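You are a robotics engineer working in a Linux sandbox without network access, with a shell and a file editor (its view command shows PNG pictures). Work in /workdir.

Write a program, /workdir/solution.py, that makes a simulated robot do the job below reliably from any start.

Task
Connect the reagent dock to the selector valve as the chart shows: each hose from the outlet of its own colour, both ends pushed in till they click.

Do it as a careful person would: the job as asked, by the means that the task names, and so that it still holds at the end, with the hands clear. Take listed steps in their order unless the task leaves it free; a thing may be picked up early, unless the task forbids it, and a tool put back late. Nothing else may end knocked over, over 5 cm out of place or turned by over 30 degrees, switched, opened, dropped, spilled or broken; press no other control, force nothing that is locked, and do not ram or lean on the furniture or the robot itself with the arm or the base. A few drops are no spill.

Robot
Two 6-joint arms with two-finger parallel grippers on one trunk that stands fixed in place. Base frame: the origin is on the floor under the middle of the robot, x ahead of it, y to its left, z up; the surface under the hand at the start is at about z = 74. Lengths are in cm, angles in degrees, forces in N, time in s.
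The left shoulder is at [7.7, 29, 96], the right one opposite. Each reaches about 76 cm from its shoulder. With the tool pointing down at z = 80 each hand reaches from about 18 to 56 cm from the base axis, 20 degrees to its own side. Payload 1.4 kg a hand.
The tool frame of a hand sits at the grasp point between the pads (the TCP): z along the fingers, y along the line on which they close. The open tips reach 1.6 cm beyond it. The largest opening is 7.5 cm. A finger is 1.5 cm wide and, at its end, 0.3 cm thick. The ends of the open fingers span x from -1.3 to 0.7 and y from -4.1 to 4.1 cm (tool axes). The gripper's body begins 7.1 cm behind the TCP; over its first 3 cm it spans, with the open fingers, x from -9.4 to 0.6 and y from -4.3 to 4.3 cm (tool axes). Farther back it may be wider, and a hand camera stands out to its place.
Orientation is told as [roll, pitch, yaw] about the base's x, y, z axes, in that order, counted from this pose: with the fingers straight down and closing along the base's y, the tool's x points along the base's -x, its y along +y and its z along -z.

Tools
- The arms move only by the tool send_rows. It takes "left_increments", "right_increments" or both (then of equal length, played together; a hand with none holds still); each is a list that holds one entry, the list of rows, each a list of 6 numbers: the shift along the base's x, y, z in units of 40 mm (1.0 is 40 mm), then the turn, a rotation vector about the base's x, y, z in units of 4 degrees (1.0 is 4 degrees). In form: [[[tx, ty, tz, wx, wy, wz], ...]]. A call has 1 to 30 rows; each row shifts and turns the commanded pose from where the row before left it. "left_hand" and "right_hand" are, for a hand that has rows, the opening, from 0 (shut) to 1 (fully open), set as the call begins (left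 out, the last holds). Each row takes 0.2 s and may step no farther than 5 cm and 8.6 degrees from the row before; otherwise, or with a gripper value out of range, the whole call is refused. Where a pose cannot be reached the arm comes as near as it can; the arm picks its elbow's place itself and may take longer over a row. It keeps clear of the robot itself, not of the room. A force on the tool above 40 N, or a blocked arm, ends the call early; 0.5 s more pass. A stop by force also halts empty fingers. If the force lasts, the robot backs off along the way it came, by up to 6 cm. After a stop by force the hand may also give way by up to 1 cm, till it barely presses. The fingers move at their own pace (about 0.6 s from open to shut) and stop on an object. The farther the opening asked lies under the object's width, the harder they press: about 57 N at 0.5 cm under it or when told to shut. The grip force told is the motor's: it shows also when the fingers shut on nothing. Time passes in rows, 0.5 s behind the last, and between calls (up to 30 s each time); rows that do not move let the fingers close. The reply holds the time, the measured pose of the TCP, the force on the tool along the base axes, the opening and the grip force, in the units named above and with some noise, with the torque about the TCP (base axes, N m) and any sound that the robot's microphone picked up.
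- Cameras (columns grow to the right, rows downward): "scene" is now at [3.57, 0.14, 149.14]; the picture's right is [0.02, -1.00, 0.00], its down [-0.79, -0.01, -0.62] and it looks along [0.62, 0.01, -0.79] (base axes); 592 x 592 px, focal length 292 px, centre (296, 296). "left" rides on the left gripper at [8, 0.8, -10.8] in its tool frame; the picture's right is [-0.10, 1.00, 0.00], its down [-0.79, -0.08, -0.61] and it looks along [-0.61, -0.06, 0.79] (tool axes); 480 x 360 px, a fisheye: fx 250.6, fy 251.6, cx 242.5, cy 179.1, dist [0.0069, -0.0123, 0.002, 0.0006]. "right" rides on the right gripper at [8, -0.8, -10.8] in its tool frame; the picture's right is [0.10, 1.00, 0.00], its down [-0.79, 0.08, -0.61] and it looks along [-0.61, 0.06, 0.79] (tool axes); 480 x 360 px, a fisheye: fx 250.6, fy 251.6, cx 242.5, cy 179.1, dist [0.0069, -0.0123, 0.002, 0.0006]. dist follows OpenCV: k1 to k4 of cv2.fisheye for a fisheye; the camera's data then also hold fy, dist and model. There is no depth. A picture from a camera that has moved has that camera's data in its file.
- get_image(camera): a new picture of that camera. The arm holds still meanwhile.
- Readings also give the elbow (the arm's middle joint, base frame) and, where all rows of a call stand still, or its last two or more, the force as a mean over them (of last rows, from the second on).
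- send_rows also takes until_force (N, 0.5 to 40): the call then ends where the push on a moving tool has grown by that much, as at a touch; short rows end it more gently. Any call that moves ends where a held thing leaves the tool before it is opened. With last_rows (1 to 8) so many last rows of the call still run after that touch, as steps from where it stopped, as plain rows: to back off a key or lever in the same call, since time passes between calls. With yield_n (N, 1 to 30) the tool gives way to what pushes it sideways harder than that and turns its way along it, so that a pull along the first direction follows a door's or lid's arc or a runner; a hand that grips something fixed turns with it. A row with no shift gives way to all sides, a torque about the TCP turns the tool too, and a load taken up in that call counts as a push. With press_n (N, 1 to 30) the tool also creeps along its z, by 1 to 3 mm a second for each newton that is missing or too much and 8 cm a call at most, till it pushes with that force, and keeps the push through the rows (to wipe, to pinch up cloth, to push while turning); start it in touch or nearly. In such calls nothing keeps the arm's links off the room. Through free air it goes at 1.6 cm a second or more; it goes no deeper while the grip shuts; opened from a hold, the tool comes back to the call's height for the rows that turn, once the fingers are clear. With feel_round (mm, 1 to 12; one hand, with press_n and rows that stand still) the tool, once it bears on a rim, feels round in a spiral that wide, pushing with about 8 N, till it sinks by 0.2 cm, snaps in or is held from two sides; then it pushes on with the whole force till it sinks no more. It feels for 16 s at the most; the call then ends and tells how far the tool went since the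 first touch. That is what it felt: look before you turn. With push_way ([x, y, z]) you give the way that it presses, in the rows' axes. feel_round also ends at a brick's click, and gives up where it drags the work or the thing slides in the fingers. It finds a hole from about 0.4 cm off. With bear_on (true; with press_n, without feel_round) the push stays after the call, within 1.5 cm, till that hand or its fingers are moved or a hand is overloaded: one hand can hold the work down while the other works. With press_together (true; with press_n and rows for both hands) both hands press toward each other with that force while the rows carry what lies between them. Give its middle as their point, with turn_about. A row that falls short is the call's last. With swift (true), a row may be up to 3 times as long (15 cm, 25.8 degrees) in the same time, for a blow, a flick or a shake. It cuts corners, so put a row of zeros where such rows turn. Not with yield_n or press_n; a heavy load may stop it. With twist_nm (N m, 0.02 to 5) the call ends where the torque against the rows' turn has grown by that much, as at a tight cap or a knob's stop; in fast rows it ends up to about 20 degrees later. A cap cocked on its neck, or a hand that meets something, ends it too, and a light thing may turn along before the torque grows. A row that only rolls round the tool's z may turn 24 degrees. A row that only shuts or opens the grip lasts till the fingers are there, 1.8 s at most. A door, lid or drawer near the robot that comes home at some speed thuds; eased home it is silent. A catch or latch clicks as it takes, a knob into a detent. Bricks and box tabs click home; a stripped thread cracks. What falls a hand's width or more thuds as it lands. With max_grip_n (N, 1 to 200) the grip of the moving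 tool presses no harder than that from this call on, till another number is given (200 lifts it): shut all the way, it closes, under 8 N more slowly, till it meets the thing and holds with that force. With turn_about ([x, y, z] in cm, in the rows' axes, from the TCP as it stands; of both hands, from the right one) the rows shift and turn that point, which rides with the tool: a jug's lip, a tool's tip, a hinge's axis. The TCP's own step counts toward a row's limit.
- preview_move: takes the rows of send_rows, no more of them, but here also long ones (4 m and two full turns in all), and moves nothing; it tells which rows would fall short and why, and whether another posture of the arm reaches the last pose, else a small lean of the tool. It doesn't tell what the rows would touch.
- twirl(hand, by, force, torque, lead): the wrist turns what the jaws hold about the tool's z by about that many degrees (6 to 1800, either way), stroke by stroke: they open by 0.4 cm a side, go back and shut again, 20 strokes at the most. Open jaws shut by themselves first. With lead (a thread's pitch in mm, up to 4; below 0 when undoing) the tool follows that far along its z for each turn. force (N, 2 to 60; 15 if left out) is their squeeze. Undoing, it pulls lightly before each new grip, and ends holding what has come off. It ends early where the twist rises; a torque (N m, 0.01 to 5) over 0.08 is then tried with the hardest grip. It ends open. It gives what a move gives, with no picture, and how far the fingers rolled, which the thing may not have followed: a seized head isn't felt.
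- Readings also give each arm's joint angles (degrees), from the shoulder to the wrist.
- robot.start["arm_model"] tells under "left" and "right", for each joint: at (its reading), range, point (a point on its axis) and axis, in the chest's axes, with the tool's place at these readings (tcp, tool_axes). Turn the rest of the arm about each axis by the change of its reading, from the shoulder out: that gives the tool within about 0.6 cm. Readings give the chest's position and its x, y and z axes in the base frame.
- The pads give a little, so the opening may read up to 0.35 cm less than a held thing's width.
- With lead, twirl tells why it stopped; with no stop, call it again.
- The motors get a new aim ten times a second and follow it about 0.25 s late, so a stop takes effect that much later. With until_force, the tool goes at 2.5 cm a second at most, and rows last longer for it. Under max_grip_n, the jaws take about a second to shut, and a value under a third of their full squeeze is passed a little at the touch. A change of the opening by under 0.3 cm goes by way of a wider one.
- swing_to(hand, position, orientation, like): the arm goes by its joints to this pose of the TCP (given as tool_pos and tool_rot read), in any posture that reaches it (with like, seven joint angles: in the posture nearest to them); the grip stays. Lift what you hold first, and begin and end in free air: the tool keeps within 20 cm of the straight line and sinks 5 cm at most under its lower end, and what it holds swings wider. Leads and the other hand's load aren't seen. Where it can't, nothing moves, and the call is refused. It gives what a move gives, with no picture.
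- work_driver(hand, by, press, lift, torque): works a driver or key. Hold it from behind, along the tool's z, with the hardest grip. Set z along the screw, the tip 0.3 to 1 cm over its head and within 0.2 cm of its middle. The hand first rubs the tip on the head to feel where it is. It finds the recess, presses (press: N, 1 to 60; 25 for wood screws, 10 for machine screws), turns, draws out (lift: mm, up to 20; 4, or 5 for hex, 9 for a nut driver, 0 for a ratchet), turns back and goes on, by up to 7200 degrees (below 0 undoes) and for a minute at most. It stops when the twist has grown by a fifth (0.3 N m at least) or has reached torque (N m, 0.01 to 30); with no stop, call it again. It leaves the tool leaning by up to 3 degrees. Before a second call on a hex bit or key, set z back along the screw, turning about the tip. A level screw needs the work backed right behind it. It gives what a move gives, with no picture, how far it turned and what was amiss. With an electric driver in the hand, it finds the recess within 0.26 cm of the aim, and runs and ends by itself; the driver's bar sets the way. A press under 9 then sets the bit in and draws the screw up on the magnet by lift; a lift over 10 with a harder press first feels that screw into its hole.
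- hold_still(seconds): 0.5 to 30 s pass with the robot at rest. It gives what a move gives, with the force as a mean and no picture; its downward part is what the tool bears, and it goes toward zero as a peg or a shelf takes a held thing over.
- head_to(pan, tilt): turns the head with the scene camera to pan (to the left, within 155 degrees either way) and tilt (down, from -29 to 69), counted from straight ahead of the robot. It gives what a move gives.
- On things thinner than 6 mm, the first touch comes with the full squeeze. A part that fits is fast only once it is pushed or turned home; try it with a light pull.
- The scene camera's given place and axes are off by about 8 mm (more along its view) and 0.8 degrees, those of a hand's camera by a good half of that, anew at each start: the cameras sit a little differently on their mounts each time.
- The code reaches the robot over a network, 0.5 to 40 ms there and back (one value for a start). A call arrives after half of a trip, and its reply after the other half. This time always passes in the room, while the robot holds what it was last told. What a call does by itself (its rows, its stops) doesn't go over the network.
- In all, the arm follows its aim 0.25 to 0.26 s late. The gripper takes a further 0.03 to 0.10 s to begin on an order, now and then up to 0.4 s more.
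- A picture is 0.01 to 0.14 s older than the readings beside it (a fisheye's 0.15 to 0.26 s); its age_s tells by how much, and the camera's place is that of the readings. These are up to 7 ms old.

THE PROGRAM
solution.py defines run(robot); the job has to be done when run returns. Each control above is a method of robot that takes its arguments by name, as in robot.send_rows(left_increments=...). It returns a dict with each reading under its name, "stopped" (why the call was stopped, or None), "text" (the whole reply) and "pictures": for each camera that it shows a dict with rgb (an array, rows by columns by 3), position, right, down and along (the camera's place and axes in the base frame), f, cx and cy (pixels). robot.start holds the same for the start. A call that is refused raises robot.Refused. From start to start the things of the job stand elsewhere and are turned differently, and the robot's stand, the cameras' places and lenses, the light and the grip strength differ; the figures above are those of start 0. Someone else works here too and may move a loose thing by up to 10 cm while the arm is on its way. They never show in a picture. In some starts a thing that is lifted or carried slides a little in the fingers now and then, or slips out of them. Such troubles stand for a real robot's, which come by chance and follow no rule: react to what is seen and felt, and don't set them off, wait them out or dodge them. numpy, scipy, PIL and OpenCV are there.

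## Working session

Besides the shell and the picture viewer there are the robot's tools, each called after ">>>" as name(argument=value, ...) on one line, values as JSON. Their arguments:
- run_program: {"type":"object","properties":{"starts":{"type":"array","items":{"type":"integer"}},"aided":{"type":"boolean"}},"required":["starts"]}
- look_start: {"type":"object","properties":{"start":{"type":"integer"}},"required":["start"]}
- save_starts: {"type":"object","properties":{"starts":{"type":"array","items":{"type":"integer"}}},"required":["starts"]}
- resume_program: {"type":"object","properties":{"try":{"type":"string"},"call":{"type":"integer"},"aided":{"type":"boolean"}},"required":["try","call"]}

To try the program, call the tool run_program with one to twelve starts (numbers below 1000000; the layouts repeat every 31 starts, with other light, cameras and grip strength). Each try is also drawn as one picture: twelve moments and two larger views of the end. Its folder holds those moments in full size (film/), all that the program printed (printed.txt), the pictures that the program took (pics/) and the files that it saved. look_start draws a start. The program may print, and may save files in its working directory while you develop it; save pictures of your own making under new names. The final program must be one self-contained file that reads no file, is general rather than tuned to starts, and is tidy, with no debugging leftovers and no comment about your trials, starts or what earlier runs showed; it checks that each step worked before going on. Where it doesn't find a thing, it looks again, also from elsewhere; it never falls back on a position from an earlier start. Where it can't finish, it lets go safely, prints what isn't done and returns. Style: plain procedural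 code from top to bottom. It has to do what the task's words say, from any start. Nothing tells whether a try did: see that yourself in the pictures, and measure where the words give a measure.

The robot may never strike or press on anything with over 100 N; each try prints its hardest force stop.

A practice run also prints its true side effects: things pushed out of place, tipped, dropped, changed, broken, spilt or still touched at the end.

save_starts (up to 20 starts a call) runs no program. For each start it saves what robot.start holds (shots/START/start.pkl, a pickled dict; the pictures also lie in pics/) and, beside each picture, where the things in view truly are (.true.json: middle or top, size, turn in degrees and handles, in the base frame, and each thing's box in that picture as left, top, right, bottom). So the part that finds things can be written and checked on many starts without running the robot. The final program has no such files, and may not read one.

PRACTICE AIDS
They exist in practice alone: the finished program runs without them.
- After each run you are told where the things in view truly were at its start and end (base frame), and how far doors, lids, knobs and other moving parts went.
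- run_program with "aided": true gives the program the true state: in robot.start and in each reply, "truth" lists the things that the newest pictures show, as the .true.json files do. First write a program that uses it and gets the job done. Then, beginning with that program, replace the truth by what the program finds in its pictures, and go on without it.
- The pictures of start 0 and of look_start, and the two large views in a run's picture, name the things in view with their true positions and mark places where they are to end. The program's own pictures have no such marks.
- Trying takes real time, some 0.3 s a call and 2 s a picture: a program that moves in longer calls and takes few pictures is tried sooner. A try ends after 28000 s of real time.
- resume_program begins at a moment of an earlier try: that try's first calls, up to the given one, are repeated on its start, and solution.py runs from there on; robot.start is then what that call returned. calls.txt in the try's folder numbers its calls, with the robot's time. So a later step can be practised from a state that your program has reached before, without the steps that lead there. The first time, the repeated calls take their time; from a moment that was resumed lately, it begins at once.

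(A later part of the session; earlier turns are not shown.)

```bash
cd /workdir && cat dev/mk.sh && wc -l dev/parts/*.py && cat dev/parts/10_arm.py
```

```text
#!/bin/bash
# dev build; extra python lines as arguments
cd /workdir; cat dev/parts/[0-9]*.py dev/parts/dbg.py > solution.py; for l in "$@"; do echo "$l" >> solution.py; done; python3 -m py_compile solution.py && echo built
  243 dev/parts/10_arm.py
  355 dev/parts/20_see.py
  160 dev/parts/30_plan.py
  293 dev/parts/40_act.py
   30 dev/parts/dbg.py
 1081 total
import cv2
import numpy as np
from scipy.ndimage import map_coordinates
from scipy.optimize import least_squares, linear_sum_assignment
from scipy.spatial.transform import Rotation

# Lengths are in cm, angles in degrees, forces in N.
UP = np.array([0.0, 0.0, 1.0])
HANDS = ("left", "right")
SIDE = {"left": 1.0, "right": -1.0}
JOINTS = [0, 1, 3, 4, 5, 6]                                   # the joints that move
STIFFNESS = np.array([80.0, 80.0, 80.0, 10.0, 10.0, 10.0])    # N m per radian
DEAD_BAND = np.array([0.3, 1.4, 1.0, 1.25, 0.85, 0.85])        # how far friction makes a joint trail

TABLE = 74.0
TOP = 80.2                                                    # the top of the dock and of the valve
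COLOURS = {"blue": (220, 22, 0.45), "green": (136, 35, 0.32), "red": (1, 11, 0.55),    # hue, its tolerance,
           "purple": (262, 22, 0.28), "orange": (24, 11, 0.5)}                         # vividness
DEVICES = {"dock": dict(pitch=5.3, radius=1.58, front=2.8, depth=13.5, width=28.0),
           "valve": dict(pitch=4.3, radius=1.32, front=2.8, depth=28.0, width=23.0)}
RADIUS, BODY, NOSE = 0.7, 3.0, 1.2                            # a coupling's coloured body and its metal nose
FINGERTIP = np.array([0.7, 0.0, 1.6])                         # the fingers' corner that the camera sees (tool axes)
HOSE_REACH = 45.0                                             # how far from its port a free end can lie
STEPS = 30                                                    # the most couplings taken up in all
GRIP_TILT = 27.0                                              # the fingers point this far toward a held nose
CLEAR = 91.0                                                  # the height at which a hand passes over everything
PARK = {"left": np.array([26.0, 38.0, 108.0]), "right": np.array([26.0, -32.0, 108.0])}

state = {}


class Trouble(Exception):
    """A step did not work and has to be tried anew."""


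# ---------------------------------------------------------------- geometry

def unit(v):
    v = np.asarray(v, float)
    return v / (np.linalg.norm(v, axis=-1, keepdims=True) + 1e-12)


def turn(vector):
    return cv2.Rodrigues(np.radians(np.asarray(vector, float)))[0]


def turn_vector(matrix):
    return Rotation.from_matrix(matrix).as_rotvec(degrees=True)


def tool_axes(roll, pitch, yaw):
    return turn([0, 0, yaw]) @ turn([0, pitch, 0]) @ turn([roll, 0, 0]) @ np.diag([-1.0, 1.0, -1.0])


def level(heading):
    return np.array([np.cos(np.radians(heading)), np.sin(np.radians(heading)), 0.0])


def heading_of(v):
    return float(np.degrees(np.arctan2(v[1], v[0])))


def wrap(angle):
    return (angle + 180.0) % 360.0 - 180.0


# ---------------------------------------------------------------- the arms

def build_arm(start, hand):
    model = start["arm_model"][hand]
    chest = np.array(start["chest position"], float)
    u, _, vt = np.linalg.svd(np.array(model["tool_axes"], float).T)
    arm = {key: np.array(model[key], float)[JOINTS] for key in ("at", "range", "point", "axis")}
    arm.update(point=arm["point"] + chest, axis=unit(arm["axis"]), tcp=np.array(model["tcp"]) + chest,
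               axes=u @ vt, aim=arm["at"].copy(), band=np.array([DEAD_BAND, DEAD_BAND]), camera_shift=np.zeros(3))
    return arm


def forward(hand, q):
    """The tool's place, its axes and the Jacobian (cm and radians, per radian) at these joint angles."""
    arm = state[hand]
    axes, shift, points, pivots = np.eye(3), np.zeros(3), [], []
    for point, axis, angle in zip(arm["point"], arm["axis"], q - arm["at"]):
        points.append(axes @ point + shift)
        pivots.append(axes @ axis)
        step = turn(axis * angle)
        shift, axes = axes @ (point - step @ point) + shift, axes @ step
    place = axes @ arm["tcp"] + shift
    pivots = np.array(pivots)
    return place, axes @ arm["axes"], np.vstack([np.cross(pivots, place - np.array(points)).T, pivots.T])


def inverse(hand, place, axes, seed=None, margin=0.0):
    """Joint angles for a tool pose, and by how much they miss it."""
    arm = state[hand]
    low, high = arm["range"][:, 0] + margin, arm["range"][:, 1] - margin
    q = np.clip(arm["at"] if seed is None else seed, low, high)
    weight = np.array([1, 1, 1, 20, 20, 20.0])
    for _ in range(40):
        now, now_axes, jacobian = forward(hand, q)
        error = np.r_[place - now, np.radians(turn_vector(axes @ now_axes.T))] * weight
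        if np.linalg.norm(error) < 1e-3:
            break
        jacobian = jacobian * weight[:, None]
        step = np.degrees(np.linalg.solve(jacobian.T @ jacobian + 0.5 * np.eye(6), jacobian.T @ error))
        moved = np.clip(q + step * min(1.0, 25.0 / np.abs(step).max()), low, high)
        if np.abs(moved - q).max() < 1e-3:
            break
        q = moved
    return q, float(np.linalg.norm(error))


def tool_pose(hand):
    return np.array(state["reading"][hand + "_tool_pos"], float), tool_axes(*state["reading"][hand + "_tool_rot"])


def joints(hand):
    return np.array(state["reading"][hand + "_joint angles"], float)[JOINTS]


def posture(hand):
    """The joint angles at which the arm's model has the tool where it is read."""
    return inverse(hand, *tool_pose(hand), joints(hand))[0]


def gap(hand):
    return state["reading"][hand + "_finger_gap"]


def take_reply(reply):
    state["reading"] = reply
    heard = [line for line in reply["text"].lower().splitlines() if line.startswith("heard")]
    state["clicks"] += any("snap" in line or "click" in line for line in heard)
    return reply


def rows_through(hand, aims):
    """Rows that lead the commanded pose through these joint angles."""
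    rows = []
    place, axes, _ = forward(hand, state[hand]["aim"])
    for q in aims:
        next_place, next_axes, _ = forward(hand, q)
        shift, spin = next_place - place, turn_vector(next_axes @ axes.T)
        count = int(np.ceil(max(np.linalg.norm(shift) / 4.9, np.linalg.norm(spin) / 8.5, 1e-6)))
        rows += [[float(v) for v in np.r_[shift, spin] / 4.0 / count]] * count
        place, axes = next_place, next_axes
    return rows


def play(paths, rest=0, **options):
    """Leads one hand or both through lists of joint aims, then rests for so many rows."""
    rows = {hand: rows_through(hand, aims) for hand, aims in paths.items()}
    count = max(len(r) for r in rows.values()) + rest
    for first in range(0, count, 30):
        chunk = {hand + "_increments": [(r + [[0.0] * 6] * (count - len(r)))[first:first + 30]]
                 for hand, r in rows.items()}
        reply = take_reply(state["robot"].send_rows(**chunk, **options))
        if reply["stopped"]:
            for hand in paths:
                state[hand]["aim"] = posture(hand)
            raise Trouble("the arm was stopped: " + reply["stopped"])
    for hand, aims in paths.items():
        if len(aims):
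            state[hand]["aim"] = np.array(aims[-1])


def line_to(hand, place, axes, seed, step=4.0):
    """Joint angles along a straight line from the pose at the seed angles."""
    start, start_axes, _ = forward(hand, seed)
    spin = turn_vector(axes @ start_axes.T)
    count = int(np.ceil(max(np.linalg.norm(place - start) / step, np.linalg.norm(spin) / 8.0, 1e-6)))
    path = []
    for part in np.arange(1, count + 1) / count:
        seed, _ = inverse(hand, start + part * (place - start), turn(spin * part) @ start_axes, seed, 1.0)
        path.append(seed)
    return path


def with_lead(hand, start, path):
    """Adds to each joint angle the lead that friction will take off it."""
    arm = state[hand]
    aims = []
    for before, q in zip([start] + path[:-1], path):
        way = np.clip((q - before) / 0.12, -1.0, 1.0)
        aim = q + way * np.where(way > 0, arm["band"][0], arm["band"][1])
        aims.append(np.clip(aim, arm["range"][:, 0] + 0.3, arm["range"][:, 1] - 0.3))
    return aims


def go(hand, place, axes, step=4.0, rest=2, **options):
    """Moves the tool along a straight line; the end's miss teaches the joints' friction."""
    arm = state[hand]
    start = posture(hand)
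    path = line_to(hand, place, axes, start, step)
    play({hand: with_lead(hand, start, path)}, rest, **options)
    if rest >= 2:
        now = posture(hand)
        last = path[-1] - ([start] + path)[-2]
        for j in np.nonzero(np.abs(last) > 0.12)[0]:
            way = 0 if last[j] > 0 else 1
            short = (path[-1][j] - now[j]) * np.sign(last[j])
            arm["band"][way, j] = np.clip(arm["band"][way, j] + 0.7 * short, 0.2 * DEAD_BAND[j], 2.0 * DEAD_BAND[j])


def settle(hand, place, axes, within=0.15):
    """Moves the tool to a pose, corrects once if it missed, and rests long enough for a sharp picture."""
    go(hand, place, axes, rest=3)
    if np.linalg.norm(tool_pose(hand)[0] - place) > within:
        go(hand, place, axes, rest=3)


def sweep_to(hand, place, axes, **options):
    """Moves through free air by the joints, which keeps them within their ranges while the tool turns far."""
    start = posture(hand)
    end, _ = inverse(hand, place, axes, None, 1.0)
    from_place, from_axes, _ = forward(hand, start)
    count = int(np.ceil(max(np.linalg.norm(place - from_place) / 3.5, np.abs(end - start).max() / 6.0, 1e-6)))
    path = []
    for part in np.arange(1, count + 1) / count:
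        q = start + part * (end - start)
        at, at_axes, _ = forward(hand, q)
        sag = from_place[2] + part * (place[2] - from_place[2]) - at[2]
        path.append(inverse(hand, at + sag * UP, at_axes, q, 1.0)[0] if sag > 0.5 else q)
    play({hand: with_lead(hand, start, path)}, **options)


def push_lead(hand, q, force, at):
    """How far the soft joints must be led on for the tool to push with this force at this point (tool axes)."""
    _, axes, jacobian = forward(hand, q)
    return np.degrees(jacobian.T @ np.r_[force, np.cross(axes @ at, force)] / 100.0 / STIFFNESS)


def park(hand):
    """Takes the hand out of the scene camera's view; this also renews the knowledge of its commanded pose."""
    place, axes = PARK[hand], tool_axes(0, 0, 0)
    now, now_axes = tool_pose(hand)
    if now[2] < CLEAR:
        go(hand, now + (CLEAR - now[2]) * UP, now_axes, rest=0)
    sweep_to(hand, place - UP, axes)
    aim, _ = inverse(hand, place, axes)
    like = np.insert(aim, 2, 0.0).round(1).tolist()
    take_reply(state["robot"].swing_to(hand=hand, position=place.tolist(), orientation=[0.0, 0.0, 0.0], like=like))
    state[hand]["aim"] = aim
```

```bash
cd /workdir && cat dev/parts/20_see.py
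```

```text
# ---------------------------------------------------------------- pictures

def camera_axes(picture):
    return np.array([picture["right"], picture["down"], picture["along"]], float)


def to_pixels(picture, points):
    seen = (np.asarray(points, float) - picture["position"]) @ camera_axes(picture).T
    x, y, z = seen[..., 0], seen[..., 1], seen[..., 2]
    if picture.get("model") == "fisheye":
        off = np.maximum(np.hypot(x, y), 1e-9)
        angle = np.arctan2(off, z)
        scale = angle * np.polyval([*picture["dist"][::-1], 1.0], angle ** 2) / off
    else:
        scale = 1.0 / np.maximum(z, 1e-3)
    return np.stack([picture["cx"] + picture["f"] * scale * x,
                     picture["cy"] + picture.get("fy", picture["f"]) * scale * y], -1)


def to_rays(picture, pixels):
    flat = (np.asarray(pixels, float) - [picture["cx"], picture["cy"]]) / [picture["f"], picture.get("fy", picture["f"])]
    off = np.maximum(np.linalg.norm(flat, axis=-1, keepdims=True), 1e-9)
    angle = np.arctan(off)
    if picture.get("model") == "fisheye":
        for _ in range(6):
            angle = off / np.polyval([*picture["dist"][::-1], 1.0], angle ** 2)
    return np.concatenate([np.sin(angle) * flat / off, np.cos(angle)], -1) @ camera_axes(picture)


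def sample(image, pixels):
    return map_coordinates(image, [pixels[..., 1], pixels[..., 0]], order=1, cval=np.nan)


def photo(camera):
    """A new picture with its brightness and the share of each hose colour in every pixel."""
    picture = develop(state["robot"].get_image(camera=camera)["pictures"][camera])
    if camera in HANDS:
        picture["position"] += tool_pose(camera)[1] @ state[camera]["camera_shift"]
    return picture


def develop(raw):
    picture = dict(raw, position=np.array(raw["position"], float))
    rgb = raw["rgb"].astype(np.float32) + 4.0
    grey = rgb.mean(2)
    lit = (grey > np.percentile(grey, 35)) & (grey < 245) & (np.ptp(rgb, axis=2) < 0.3 * grey)
    rgb /= np.median(rgb[lit] / grey[lit, None], 0)
    red, green, blue = cv2.split(rgb)
    grey = rgb.mean(2)
    usual = np.median(grey[lit])
    across, along = (green - blue) / np.sqrt(3.0), (2.0 * red - green - blue) / 3.0
    hue = np.degrees(np.arctan2(cv2.GaussianBlur(across, (0, 0), 0.8), cv2.GaussianBlur(along, (0, 0), 0.8)))
    vivid = np.hypot(across, along) / (grey + 0.08 * usual)
    picture.update(grey=grey / usual, red=red / usual, share={})
    for colour, (its_hue, tolerance, its_vividness) in COLOURS.items():
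        match = np.exp(-(wrap(hue - its_hue) / tolerance) ** 4)
        picture["share"][colour] = (np.minimum(vivid / its_vividness, 1.0) * match).astype(np.float32)
    picture["coloured"] = np.max(list(picture["share"].values()), 0)
    return picture


def top_view(picture, image, low, high, height, cell):
    """An image laid out on a level plane, and the places of its cells."""
    x, y = np.meshgrid(np.arange(low[0], high[0], cell), np.arange(low[1], high[1], cell), indexing="ij")
    places = np.stack([x, y, np.full_like(x, height)], -1)
    return np.nan_to_num(sample(image, to_pixels(picture, places))).astype(np.float32), places


def stencil(reach, cell):
    return np.mgrid[-round(reach / cell):round(reach / cell) + 1, -round(reach / cell):round(reach / cell) + 1] * cell


def mean_over(view, mask):
    return cv2.filter2D(view, -1, mask.astype(np.float32) / mask.sum(), borderType=cv2.BORDER_CONSTANT)


def circle(count):
    return np.array([level(angle) for angle in np.arange(count) * 360.0 / count])


def fit_outline(image, outline, start, spread, reaches, contrast, tolerance):
    """Fits a pose to the edges at which the image falls off across an outline.

    outline(pose) gives the outline's pixels and their outward normals.
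    Returns the pose and which of the outline's points found an edge where it puts them.
    """
    pose = np.array(start, float)
    for reach in reaches:
        pixels, normals = outline(pose)
        steps = np.arange(-reach - 1.0, reach + 1.01, 0.25)
        values = sample(image, pixels[:, None] + normals[:, None] * steps[:, None])
        fall = np.nan_to_num(values[:, :-8] - values[:, 8:]) * np.isfinite(values).all(1)[:, None]
        peak, height = fall.argmax(1), fall.max(1)
        seen = (height > contrast) & (peak > 0) & (peak < fall.shape[1] - 1)
        weight = np.maximum(fall - 0.6 * height[:, None], 0) * (np.abs(np.arange(fall.shape[1]) - peak[:, None]) < 8)
        edges = pixels + normals * (weight @ steps[4:-4] / (weight.sum(1) + 1e-9))[:, None]

        def misses(trial):
            return np.r_[((outline(trial)[0] - edges) * normals).sum(1) * seen / (0.2 * reach), (trial - start) / spread]
        pose = least_squares(misses, pose, loss="cauchy", x_scale=spread, max_nfev=25).x
    return pose, seen & (np.abs(((outline(pose)[0] - edges) * normals).sum(1)) < tolerance)


# ---------------------------------------------------------------- the dock, the valve and the chart

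def ring_image(picture, name):
    """An image in which the rings round this device's ports are bright."""
    if name == "dock":
        return picture["coloured"]
    return np.minimum(picture["red"] * (1.0 - picture["coloured"]), 1.3) / 1.3


def ports_of(device):
    """The five ports, from left to right."""
    return device["middle"] + np.arange(-2, 3)[:, None] * device["pitch"] * level(device["facing"] - 90.0)


def find_device(picture, name):
    """Finds a row of five rings in the scene picture."""
    device, cell = dict(DEVICES[name], name=name), 0.2
    view, places = top_view(picture, ring_image(picture, name), (35, -55), (75, 60), TOP, cell)
    off = np.hypot(*stencil(3.0, cell)) / device["radius"]
    outside = (off > 1.25) & (off < 1.55)
    rings = mean_over(view, (off > 0.4) & (off < 0.8)) - mean_over(view, outside)
    if name == "valve":
        blue, _ = top_view(picture, picture["share"]["blue"], (35, -55), (75, 60), TOP, cell)
        hole = mean_over(view, (off > 0.4) & (off < 0.8)) - mean_over(view, off < 0.2)
        rings = (rings + 0.5 * np.minimum(hole, 0.1)) * (mean_over(blue, outside) > 0.05)
    best = (0.0, None, None)
    for facing in np.arange(-24.0, 24.5, 1.0):
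        steps = (ports_of(dict(device, middle=np.zeros(3), facing=facing))[:, :2] / cell).round().astype(int)
        each = np.array([np.roll(rings, -step, (0, 1)) for step in steps])
        score = 0.5 * (each.mean(0) + each.min(0))
        if score.max() > best[0]:
            best = (score.max(), places.reshape(-1, 3)[score.argmax()], facing)
    if best[0] < 0.12:
        return None
    return dict(device, middle=best[1], facing=best[2], score=best[0])


def outlet_colours(picture, dock):
    """Which of the dock's ports has which colour."""
    rings = to_pixels(picture, ports_of(dock)[:, None] + 0.6 * dock["radius"] * circle(12))
    match = np.array([sample(picture["share"][colour], rings).mean(1) for colour in COLOURS])
    colours, ports = linear_sum_assignment(-match)
    if match[colours, ports].min() < 0.3:
        return None
    return dict(zip(COLOURS, ports.tolist()))


def digit_shapes():
    """The digits 1 to 5, drawn in strokes."""
    strokes = [[(5, 6), (11, 2), (11, 26)],
               [(4, 8), (5, 3), (10, 2), (15, 4), (15, 10), (4, 23), (4, 26), (16, 26)],
               [(4, 6), (6, 2), (13, 2), (15, 6), (14, 11), (9, 13), (14, 15), (16, 20), (14, 26), (6, 26), (4, 21)],
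               [(13, 26), (13, 2), (11, 2), (3, 20), (17, 20)],
               [(15, 2), (5, 2), (4, 14), (10, 10), (15, 13), (16, 20), (13, 26), (6, 26), (4, 21)]]
    return [cv2.polylines(np.zeros((36, 28), np.float32), [np.array(s) + 4], False, 1.0, 4) for s in strokes]


def read_chart(picture, dock):
    """Follows each colour's arrow on the chart and reads the digit that it points at."""
    rows, columns = np.indices(picture["grey"].shape)
    behind = dock["middle"] + (dock["depth"] - dock["front"]) * level(dock["facing"])
    beyond = rows < to_pixels(picture, behind)[1] - 5
    on_paper = cv2.dilate(picture["grey"], np.ones((15, 15))) > 1.15
    discs = []
    for colour in COLOURS:
        share = picture["share"][colour] * beyond * on_paper * (np.abs(columns - to_pixels(picture, behind)[0]) < 110)
        blurred = cv2.GaussianBlur(share, (0, 0), 3.0)
        row, column = np.unravel_index(blurred.argmax(), blurred.shape)
        if blurred.max() < 0.4:
            return None
        discs.append([column, row])
    discs = np.array(discs, float)
    ends = discs[np.argsort(discs[:, 0])[[0, -1]]]
    across = (ends[1] - ends[0]) / 4.0
    pitch = np.linalg.norm(across)
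    ink = 1.0 - picture["grey"] / cv2.dilate(picture["grey"], np.ones((9, 9)))
    match = []
    for colour, disc in zip(COLOURS, discs):
        offset = np.stack([columns, rows], -1) - disc
        near = np.linalg.norm(offset, axis=-1) / pitch
        share = picture["share"][colour]
        disc = disc + np.average(offset[near < 0.45], 0, share[near < 0.45])
        arrow = (near > 0.5) & (near < 1.2) & (offset[..., 1] > 1.5 * np.abs(offset[..., 0]))
        down = unit(np.average(np.stack([columns, rows], -1)[arrow], 0, share[arrow] ** 2 + 1e-9) - disc)
        scores = []
        for height in np.arange(0.44, 0.75, 0.04):
            v, u = np.mgrid[0.85 / height * 28:2.0 / height * 28, -22:23] / 28.0
            patch = sample(ink, disc + 0.62 * u[..., None] * across + height * pitch * v[..., None] * down)
            patch = np.nan_to_num(patch).astype(np.float32)
            scores.append([cv2.matchTemplate(patch, cv2.GaussianBlur(shape, (0, 0), 1.8), cv2.TM_CCOEFF_NORMED).max()
                           for shape in digit_shapes()])
        match.append(np.max(scores, 0))
    match = np.array(match)
    colours, digits = linear_sum_assignment(-match)
    if match[colours, digits].min() < 0.6:
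        return None
    return dict(zip(COLOURS, digits.tolist()))


def ring_rows(picture, image, device, expected, scope):
    """The likeliest places in the picture for a row of five rings, as the pixels of their middles."""
    soft = np.pad(cv2.GaussianBlur(image, (0, 0), 0.8), 200)
    eye = picture["position"]
    wide, high = round(70 * scope), round(50 * scope)
    shifts = np.mgrid[-wide:wide + 1:2, -high:high + 1].reshape(2, -1).T
    rows = []
    for roll in 1.5 * np.arange(-round(4 * scope), round(4 * scope) + 1):
        for nearer in 0.8 * np.arange(-round(3 * scope), round(3 * scope) + 1):
            ports = eye + (expected - eye - nearer * unit(expected[2] - eye)) @ turn(roll * level(device["facing"])).T
            means = []
            for scale in (0.8, 1.3):
                rims = np.clip(to_pixels(picture, ports[:, None] + scale * device["radius"] * circle(12)), -99, 499)
                at = rims.round().astype(int) + 200 + shifts[:, None, None]
                means.append(soft[at[..., 1], at[..., 0]])
            score = np.minimum(means[0] - means[1], 0.4).mean((1, 2))
            rows += [(score[i], to_pixels(picture, ports) + shifts[i]) for i in np.argsort(-score)[:300:3]]
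    distinct = []
    for score, row in sorted(rows, key=lambda entry: -entry[0]):
        if len(distinct) < 5 and score > 0.08 and all(np.abs(row - other).mean() > 3.5 for other in distinct):
            distinct.append(row)
    return distinct


def locate_ports(picture, device, expected, tilt, scope):
    """Where a hand's camera sees the five ports and how it sees the device tilted; None if it is unsure."""
    image, eye = ring_image(picture, device["name"]), picture["position"]
    centres, outward = np.repeat(expected, 36, 0), np.tile(circle(36), (5, 1)) @ tilt.T
    rim, onward = centres + device["radius"] * outward, np.cross(tilt @ UP, outward)
    spread = np.array([1.5, 1.5, 1.5, 4.0, 4.0, 4.0, 0.5]) * max(scope, 0.4)

    def placed(pose, points):
        return eye + (points - eye) @ turn(pose[3:6]).T + pose[:3]

    def outline(pose):
        pixels = to_pixels(picture, placed(pose, rim))
        normals = unit(to_pixels(picture, placed(pose, rim + 0.01 * onward)) - pixels)[:, ::-1] * [-1.0, 1.0]
        return pixels + pose[6] * normals, normals

    best, best_score = None, 0.42
    state.pop('fit', 0)  # DBG
    for row in ring_rows(picture, image, device, expected, scope):
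        rough = least_squares(lambda pose: np.r_[(to_pixels(picture, placed(pose, expected)) - row).ravel() / 1.5,
                                                 pose / spread], np.zeros(7)).x
        pose, agree = fit_outline(image, outline, rough, spread, (5.0, 3.0, 2.0, 2.0), 0.08, 0.5)
        each = agree.reshape(5, -1).mean(1)
        score = each.mean() - 0.03 * np.sum((pose / spread) ** 2)
        if score > best_score and (each > 0.3).sum() >= (5 if scope > 0.5 else 3):
            best, best_score = (placed(pose, expected), turn(pose[3:6]) @ tilt), score
            state['fit'] = (score, each, pose, outline(pose)[0], agree)  # DBG
        if best_score > 0.8:
            break
    return best


# ---------------------------------------------------------------- the couplings

def box_corners(device, margin=0.0):
    ahead, across = level(device["facing"]), level(device["facing"] - 90.0)
    return np.array([device["middle"] * [1, 1, 0] + a * ahead + b * across + z * UP
                     for a in (-device["front"] - margin, device["depth"] - device["front"] + margin)
                     for b in (-device["width"] / 2 - margin, device["width"] / 2 + margin)
                     for z in (TABLE, TOP + margin)])


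def without_devices(picture, image, devices):
    image = image.copy()
    for device in devices:
        hull = cv2.convexHull(to_pixels(picture, box_corners(device, 0.15)).round().astype(np.int32))
        cv2.fillConvexPoly(image, hull, 0.0)
    return image


def find_couplings(picture, share, low, high, height=TABLE + RADIUS, cell=0.2):
    """The two likeliest lying couplings in an image of their colour's share: middle and heading of each."""
    view, places = top_view(picture, share, low, high, height, cell)
    grey, _ = top_view(picture, picture["grey"] * (1.0 - picture["coloured"]), low, high, height, cell)
    x, y = stencil(2.6, cell)
    headings = np.arange(0.0, 180.0, 7.5)
    scores = []
    for heading in headings:
        cos, sin, _ = level(heading)
        along, across = np.abs(x * cos + y * sin), np.abs(y * cos - x * sin)
        scores.append(mean_over(view, (along < 1.4) & (across < 0.6))
                      - 0.6 * mean_over(view, (along < 1.4) & (across > 0.9) & (across < 1.4))
                      - 0.4 * mean_over(view, (along > 1.7) & (along < 2.2) & (across < 0.7)))
    score, turned = np.max(scores, 0), np.argmax(scores, 0)
    found = []
    while len(found) < 2 and score.max() > 0.42:
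        cell_at = np.unravel_index(score.argmax(), score.shape)
        middle, heading = places[cell_at], headings[turned[cell_at]]
        along, across = (places - middle) @ level(heading), np.abs((places - middle) @ level(heading + 90.0))
        hose = (np.abs(along) > 2.2) & (np.abs(along) < 5.0) & (across < 0.35 * np.abs(along) - 0.3)
        collar = (np.abs(np.abs(along) - 1.85) < 0.25) & (across < 0.4)
        backward = (view * np.sign(along))[hose].sum() * cell ** 2 + (grey * np.sign(along))[collar].mean()
        found.append(dict(middle=middle, heading=wrap(heading + 180.0 * (backward > 0)), score=score.max(), sure=backward))
        score[(np.abs(along) < 3.0) & (across < 1.2)] = 0.0
    return found


def fit_coupling(picture, colour, middle, heading):
    """Refines a lying coupling's place from the outline of its coloured body. None if that does not fit."""
    eye = picture["position"]

    def outline(pose):
        centre, axis = middle + pose[:3], level(heading + pose[3])
        side = unit(np.cross(axis, eye - centre))
        top = np.cross(side, axis)
        steps, spans = np.linspace(-1.1, 1.1, 9)[:, None], np.linspace(-0.4, 0.4, 7)[:, None]
        points, outward = [], []
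        for sign in (-1.0, 1.0):
            end = centre + sign * BODY / 2 * axis
            arc = -np.sign(sign * axis @ (eye - end)) * np.sqrt(RADIUS ** 2 - spans ** 2) * top
            points += [centre + steps * axis + sign * RADIUS * side, end + spans * side + arc]
            outward += [sign * side] * len(steps) + [sign * axis] * len(spans)
        pixels = to_pixels(picture, np.vstack(points))
        return pixels, unit(to_pixels(picture, np.vstack(points) + 0.01 * np.array(outward)) - pixels)

    pose, agree = fit_outline(picture["share"][colour], outline, np.zeros(4), np.array([1.0, 1.0, 1.0, 10.0]),
                              (6.0, 4.0, 2.5), 0.12, 1.2)
    state['fit'] = (0, agree.mean(), pose, outline(pose)[0], agree)  # DBG
    if agree.mean() < 0.5:
        return None
    return dict(middle=middle + pose[:3], heading=wrap(heading + pose[3]))


def fingertip_ray(picture, darkness, point):
    """The ray to the end of the finger that should end near this point."""
    column, row = to_pixels(picture, point).round().astype(int)
    window = cv2.resize(darkness[row - 30:row + 36, column - 30:column + 31], None, fx=4, fy=4)
    finger = (window > 0.5 * np.percentile(window, 98)).astype(np.uint8)
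    count, labels, sizes, _ = cv2.connectedComponentsWithStats(cv2.morphologyEx(finger, cv2.MORPH_OPEN, np.ones((7, 7))))
    if count < 2:
        return None
    rows, columns = np.nonzero(labels == 1 + sizes[1:, cv2.CC_STAT_AREA].argmax())
    end = np.array([columns[rows < rows.min() + 10].mean(), rows.min()])
    return to_rays(picture, (end + 0.5) / 4.0 - 0.5 + [column - 30, row - 30]) if rows.min() > 0 else None


def camera_shift(hand, background):
    """How far the hand's camera sits off its told place, from where it sees the open fingers' ends."""
    picture = photo(hand)
    darkness = np.clip(1.0 - picture["grey"] / background["grey"], 0.0, 1.0)
    place, axes = tool_pose(hand)
    ends = [place + axes @ (FINGERTIP + [0.0, side * (gap(hand) / 2 + 0.16), 0.0]) for side in (-1, 1)]
    rays = [fingertip_ray(picture, darkness, end) for end in ends]
    if any(ray is None for ray in rays):
        return None
    crossing = [np.eye(3) - np.outer(ray, ray) for ray in rays]
    eye = np.linalg.solve(sum(crossing), sum(c @ end for c, end in zip(crossing, ends)))
    shift = axes.T @ (eye - picture["position"])
    return shift if np.linalg.norm(shift) < 2.5 else None
```

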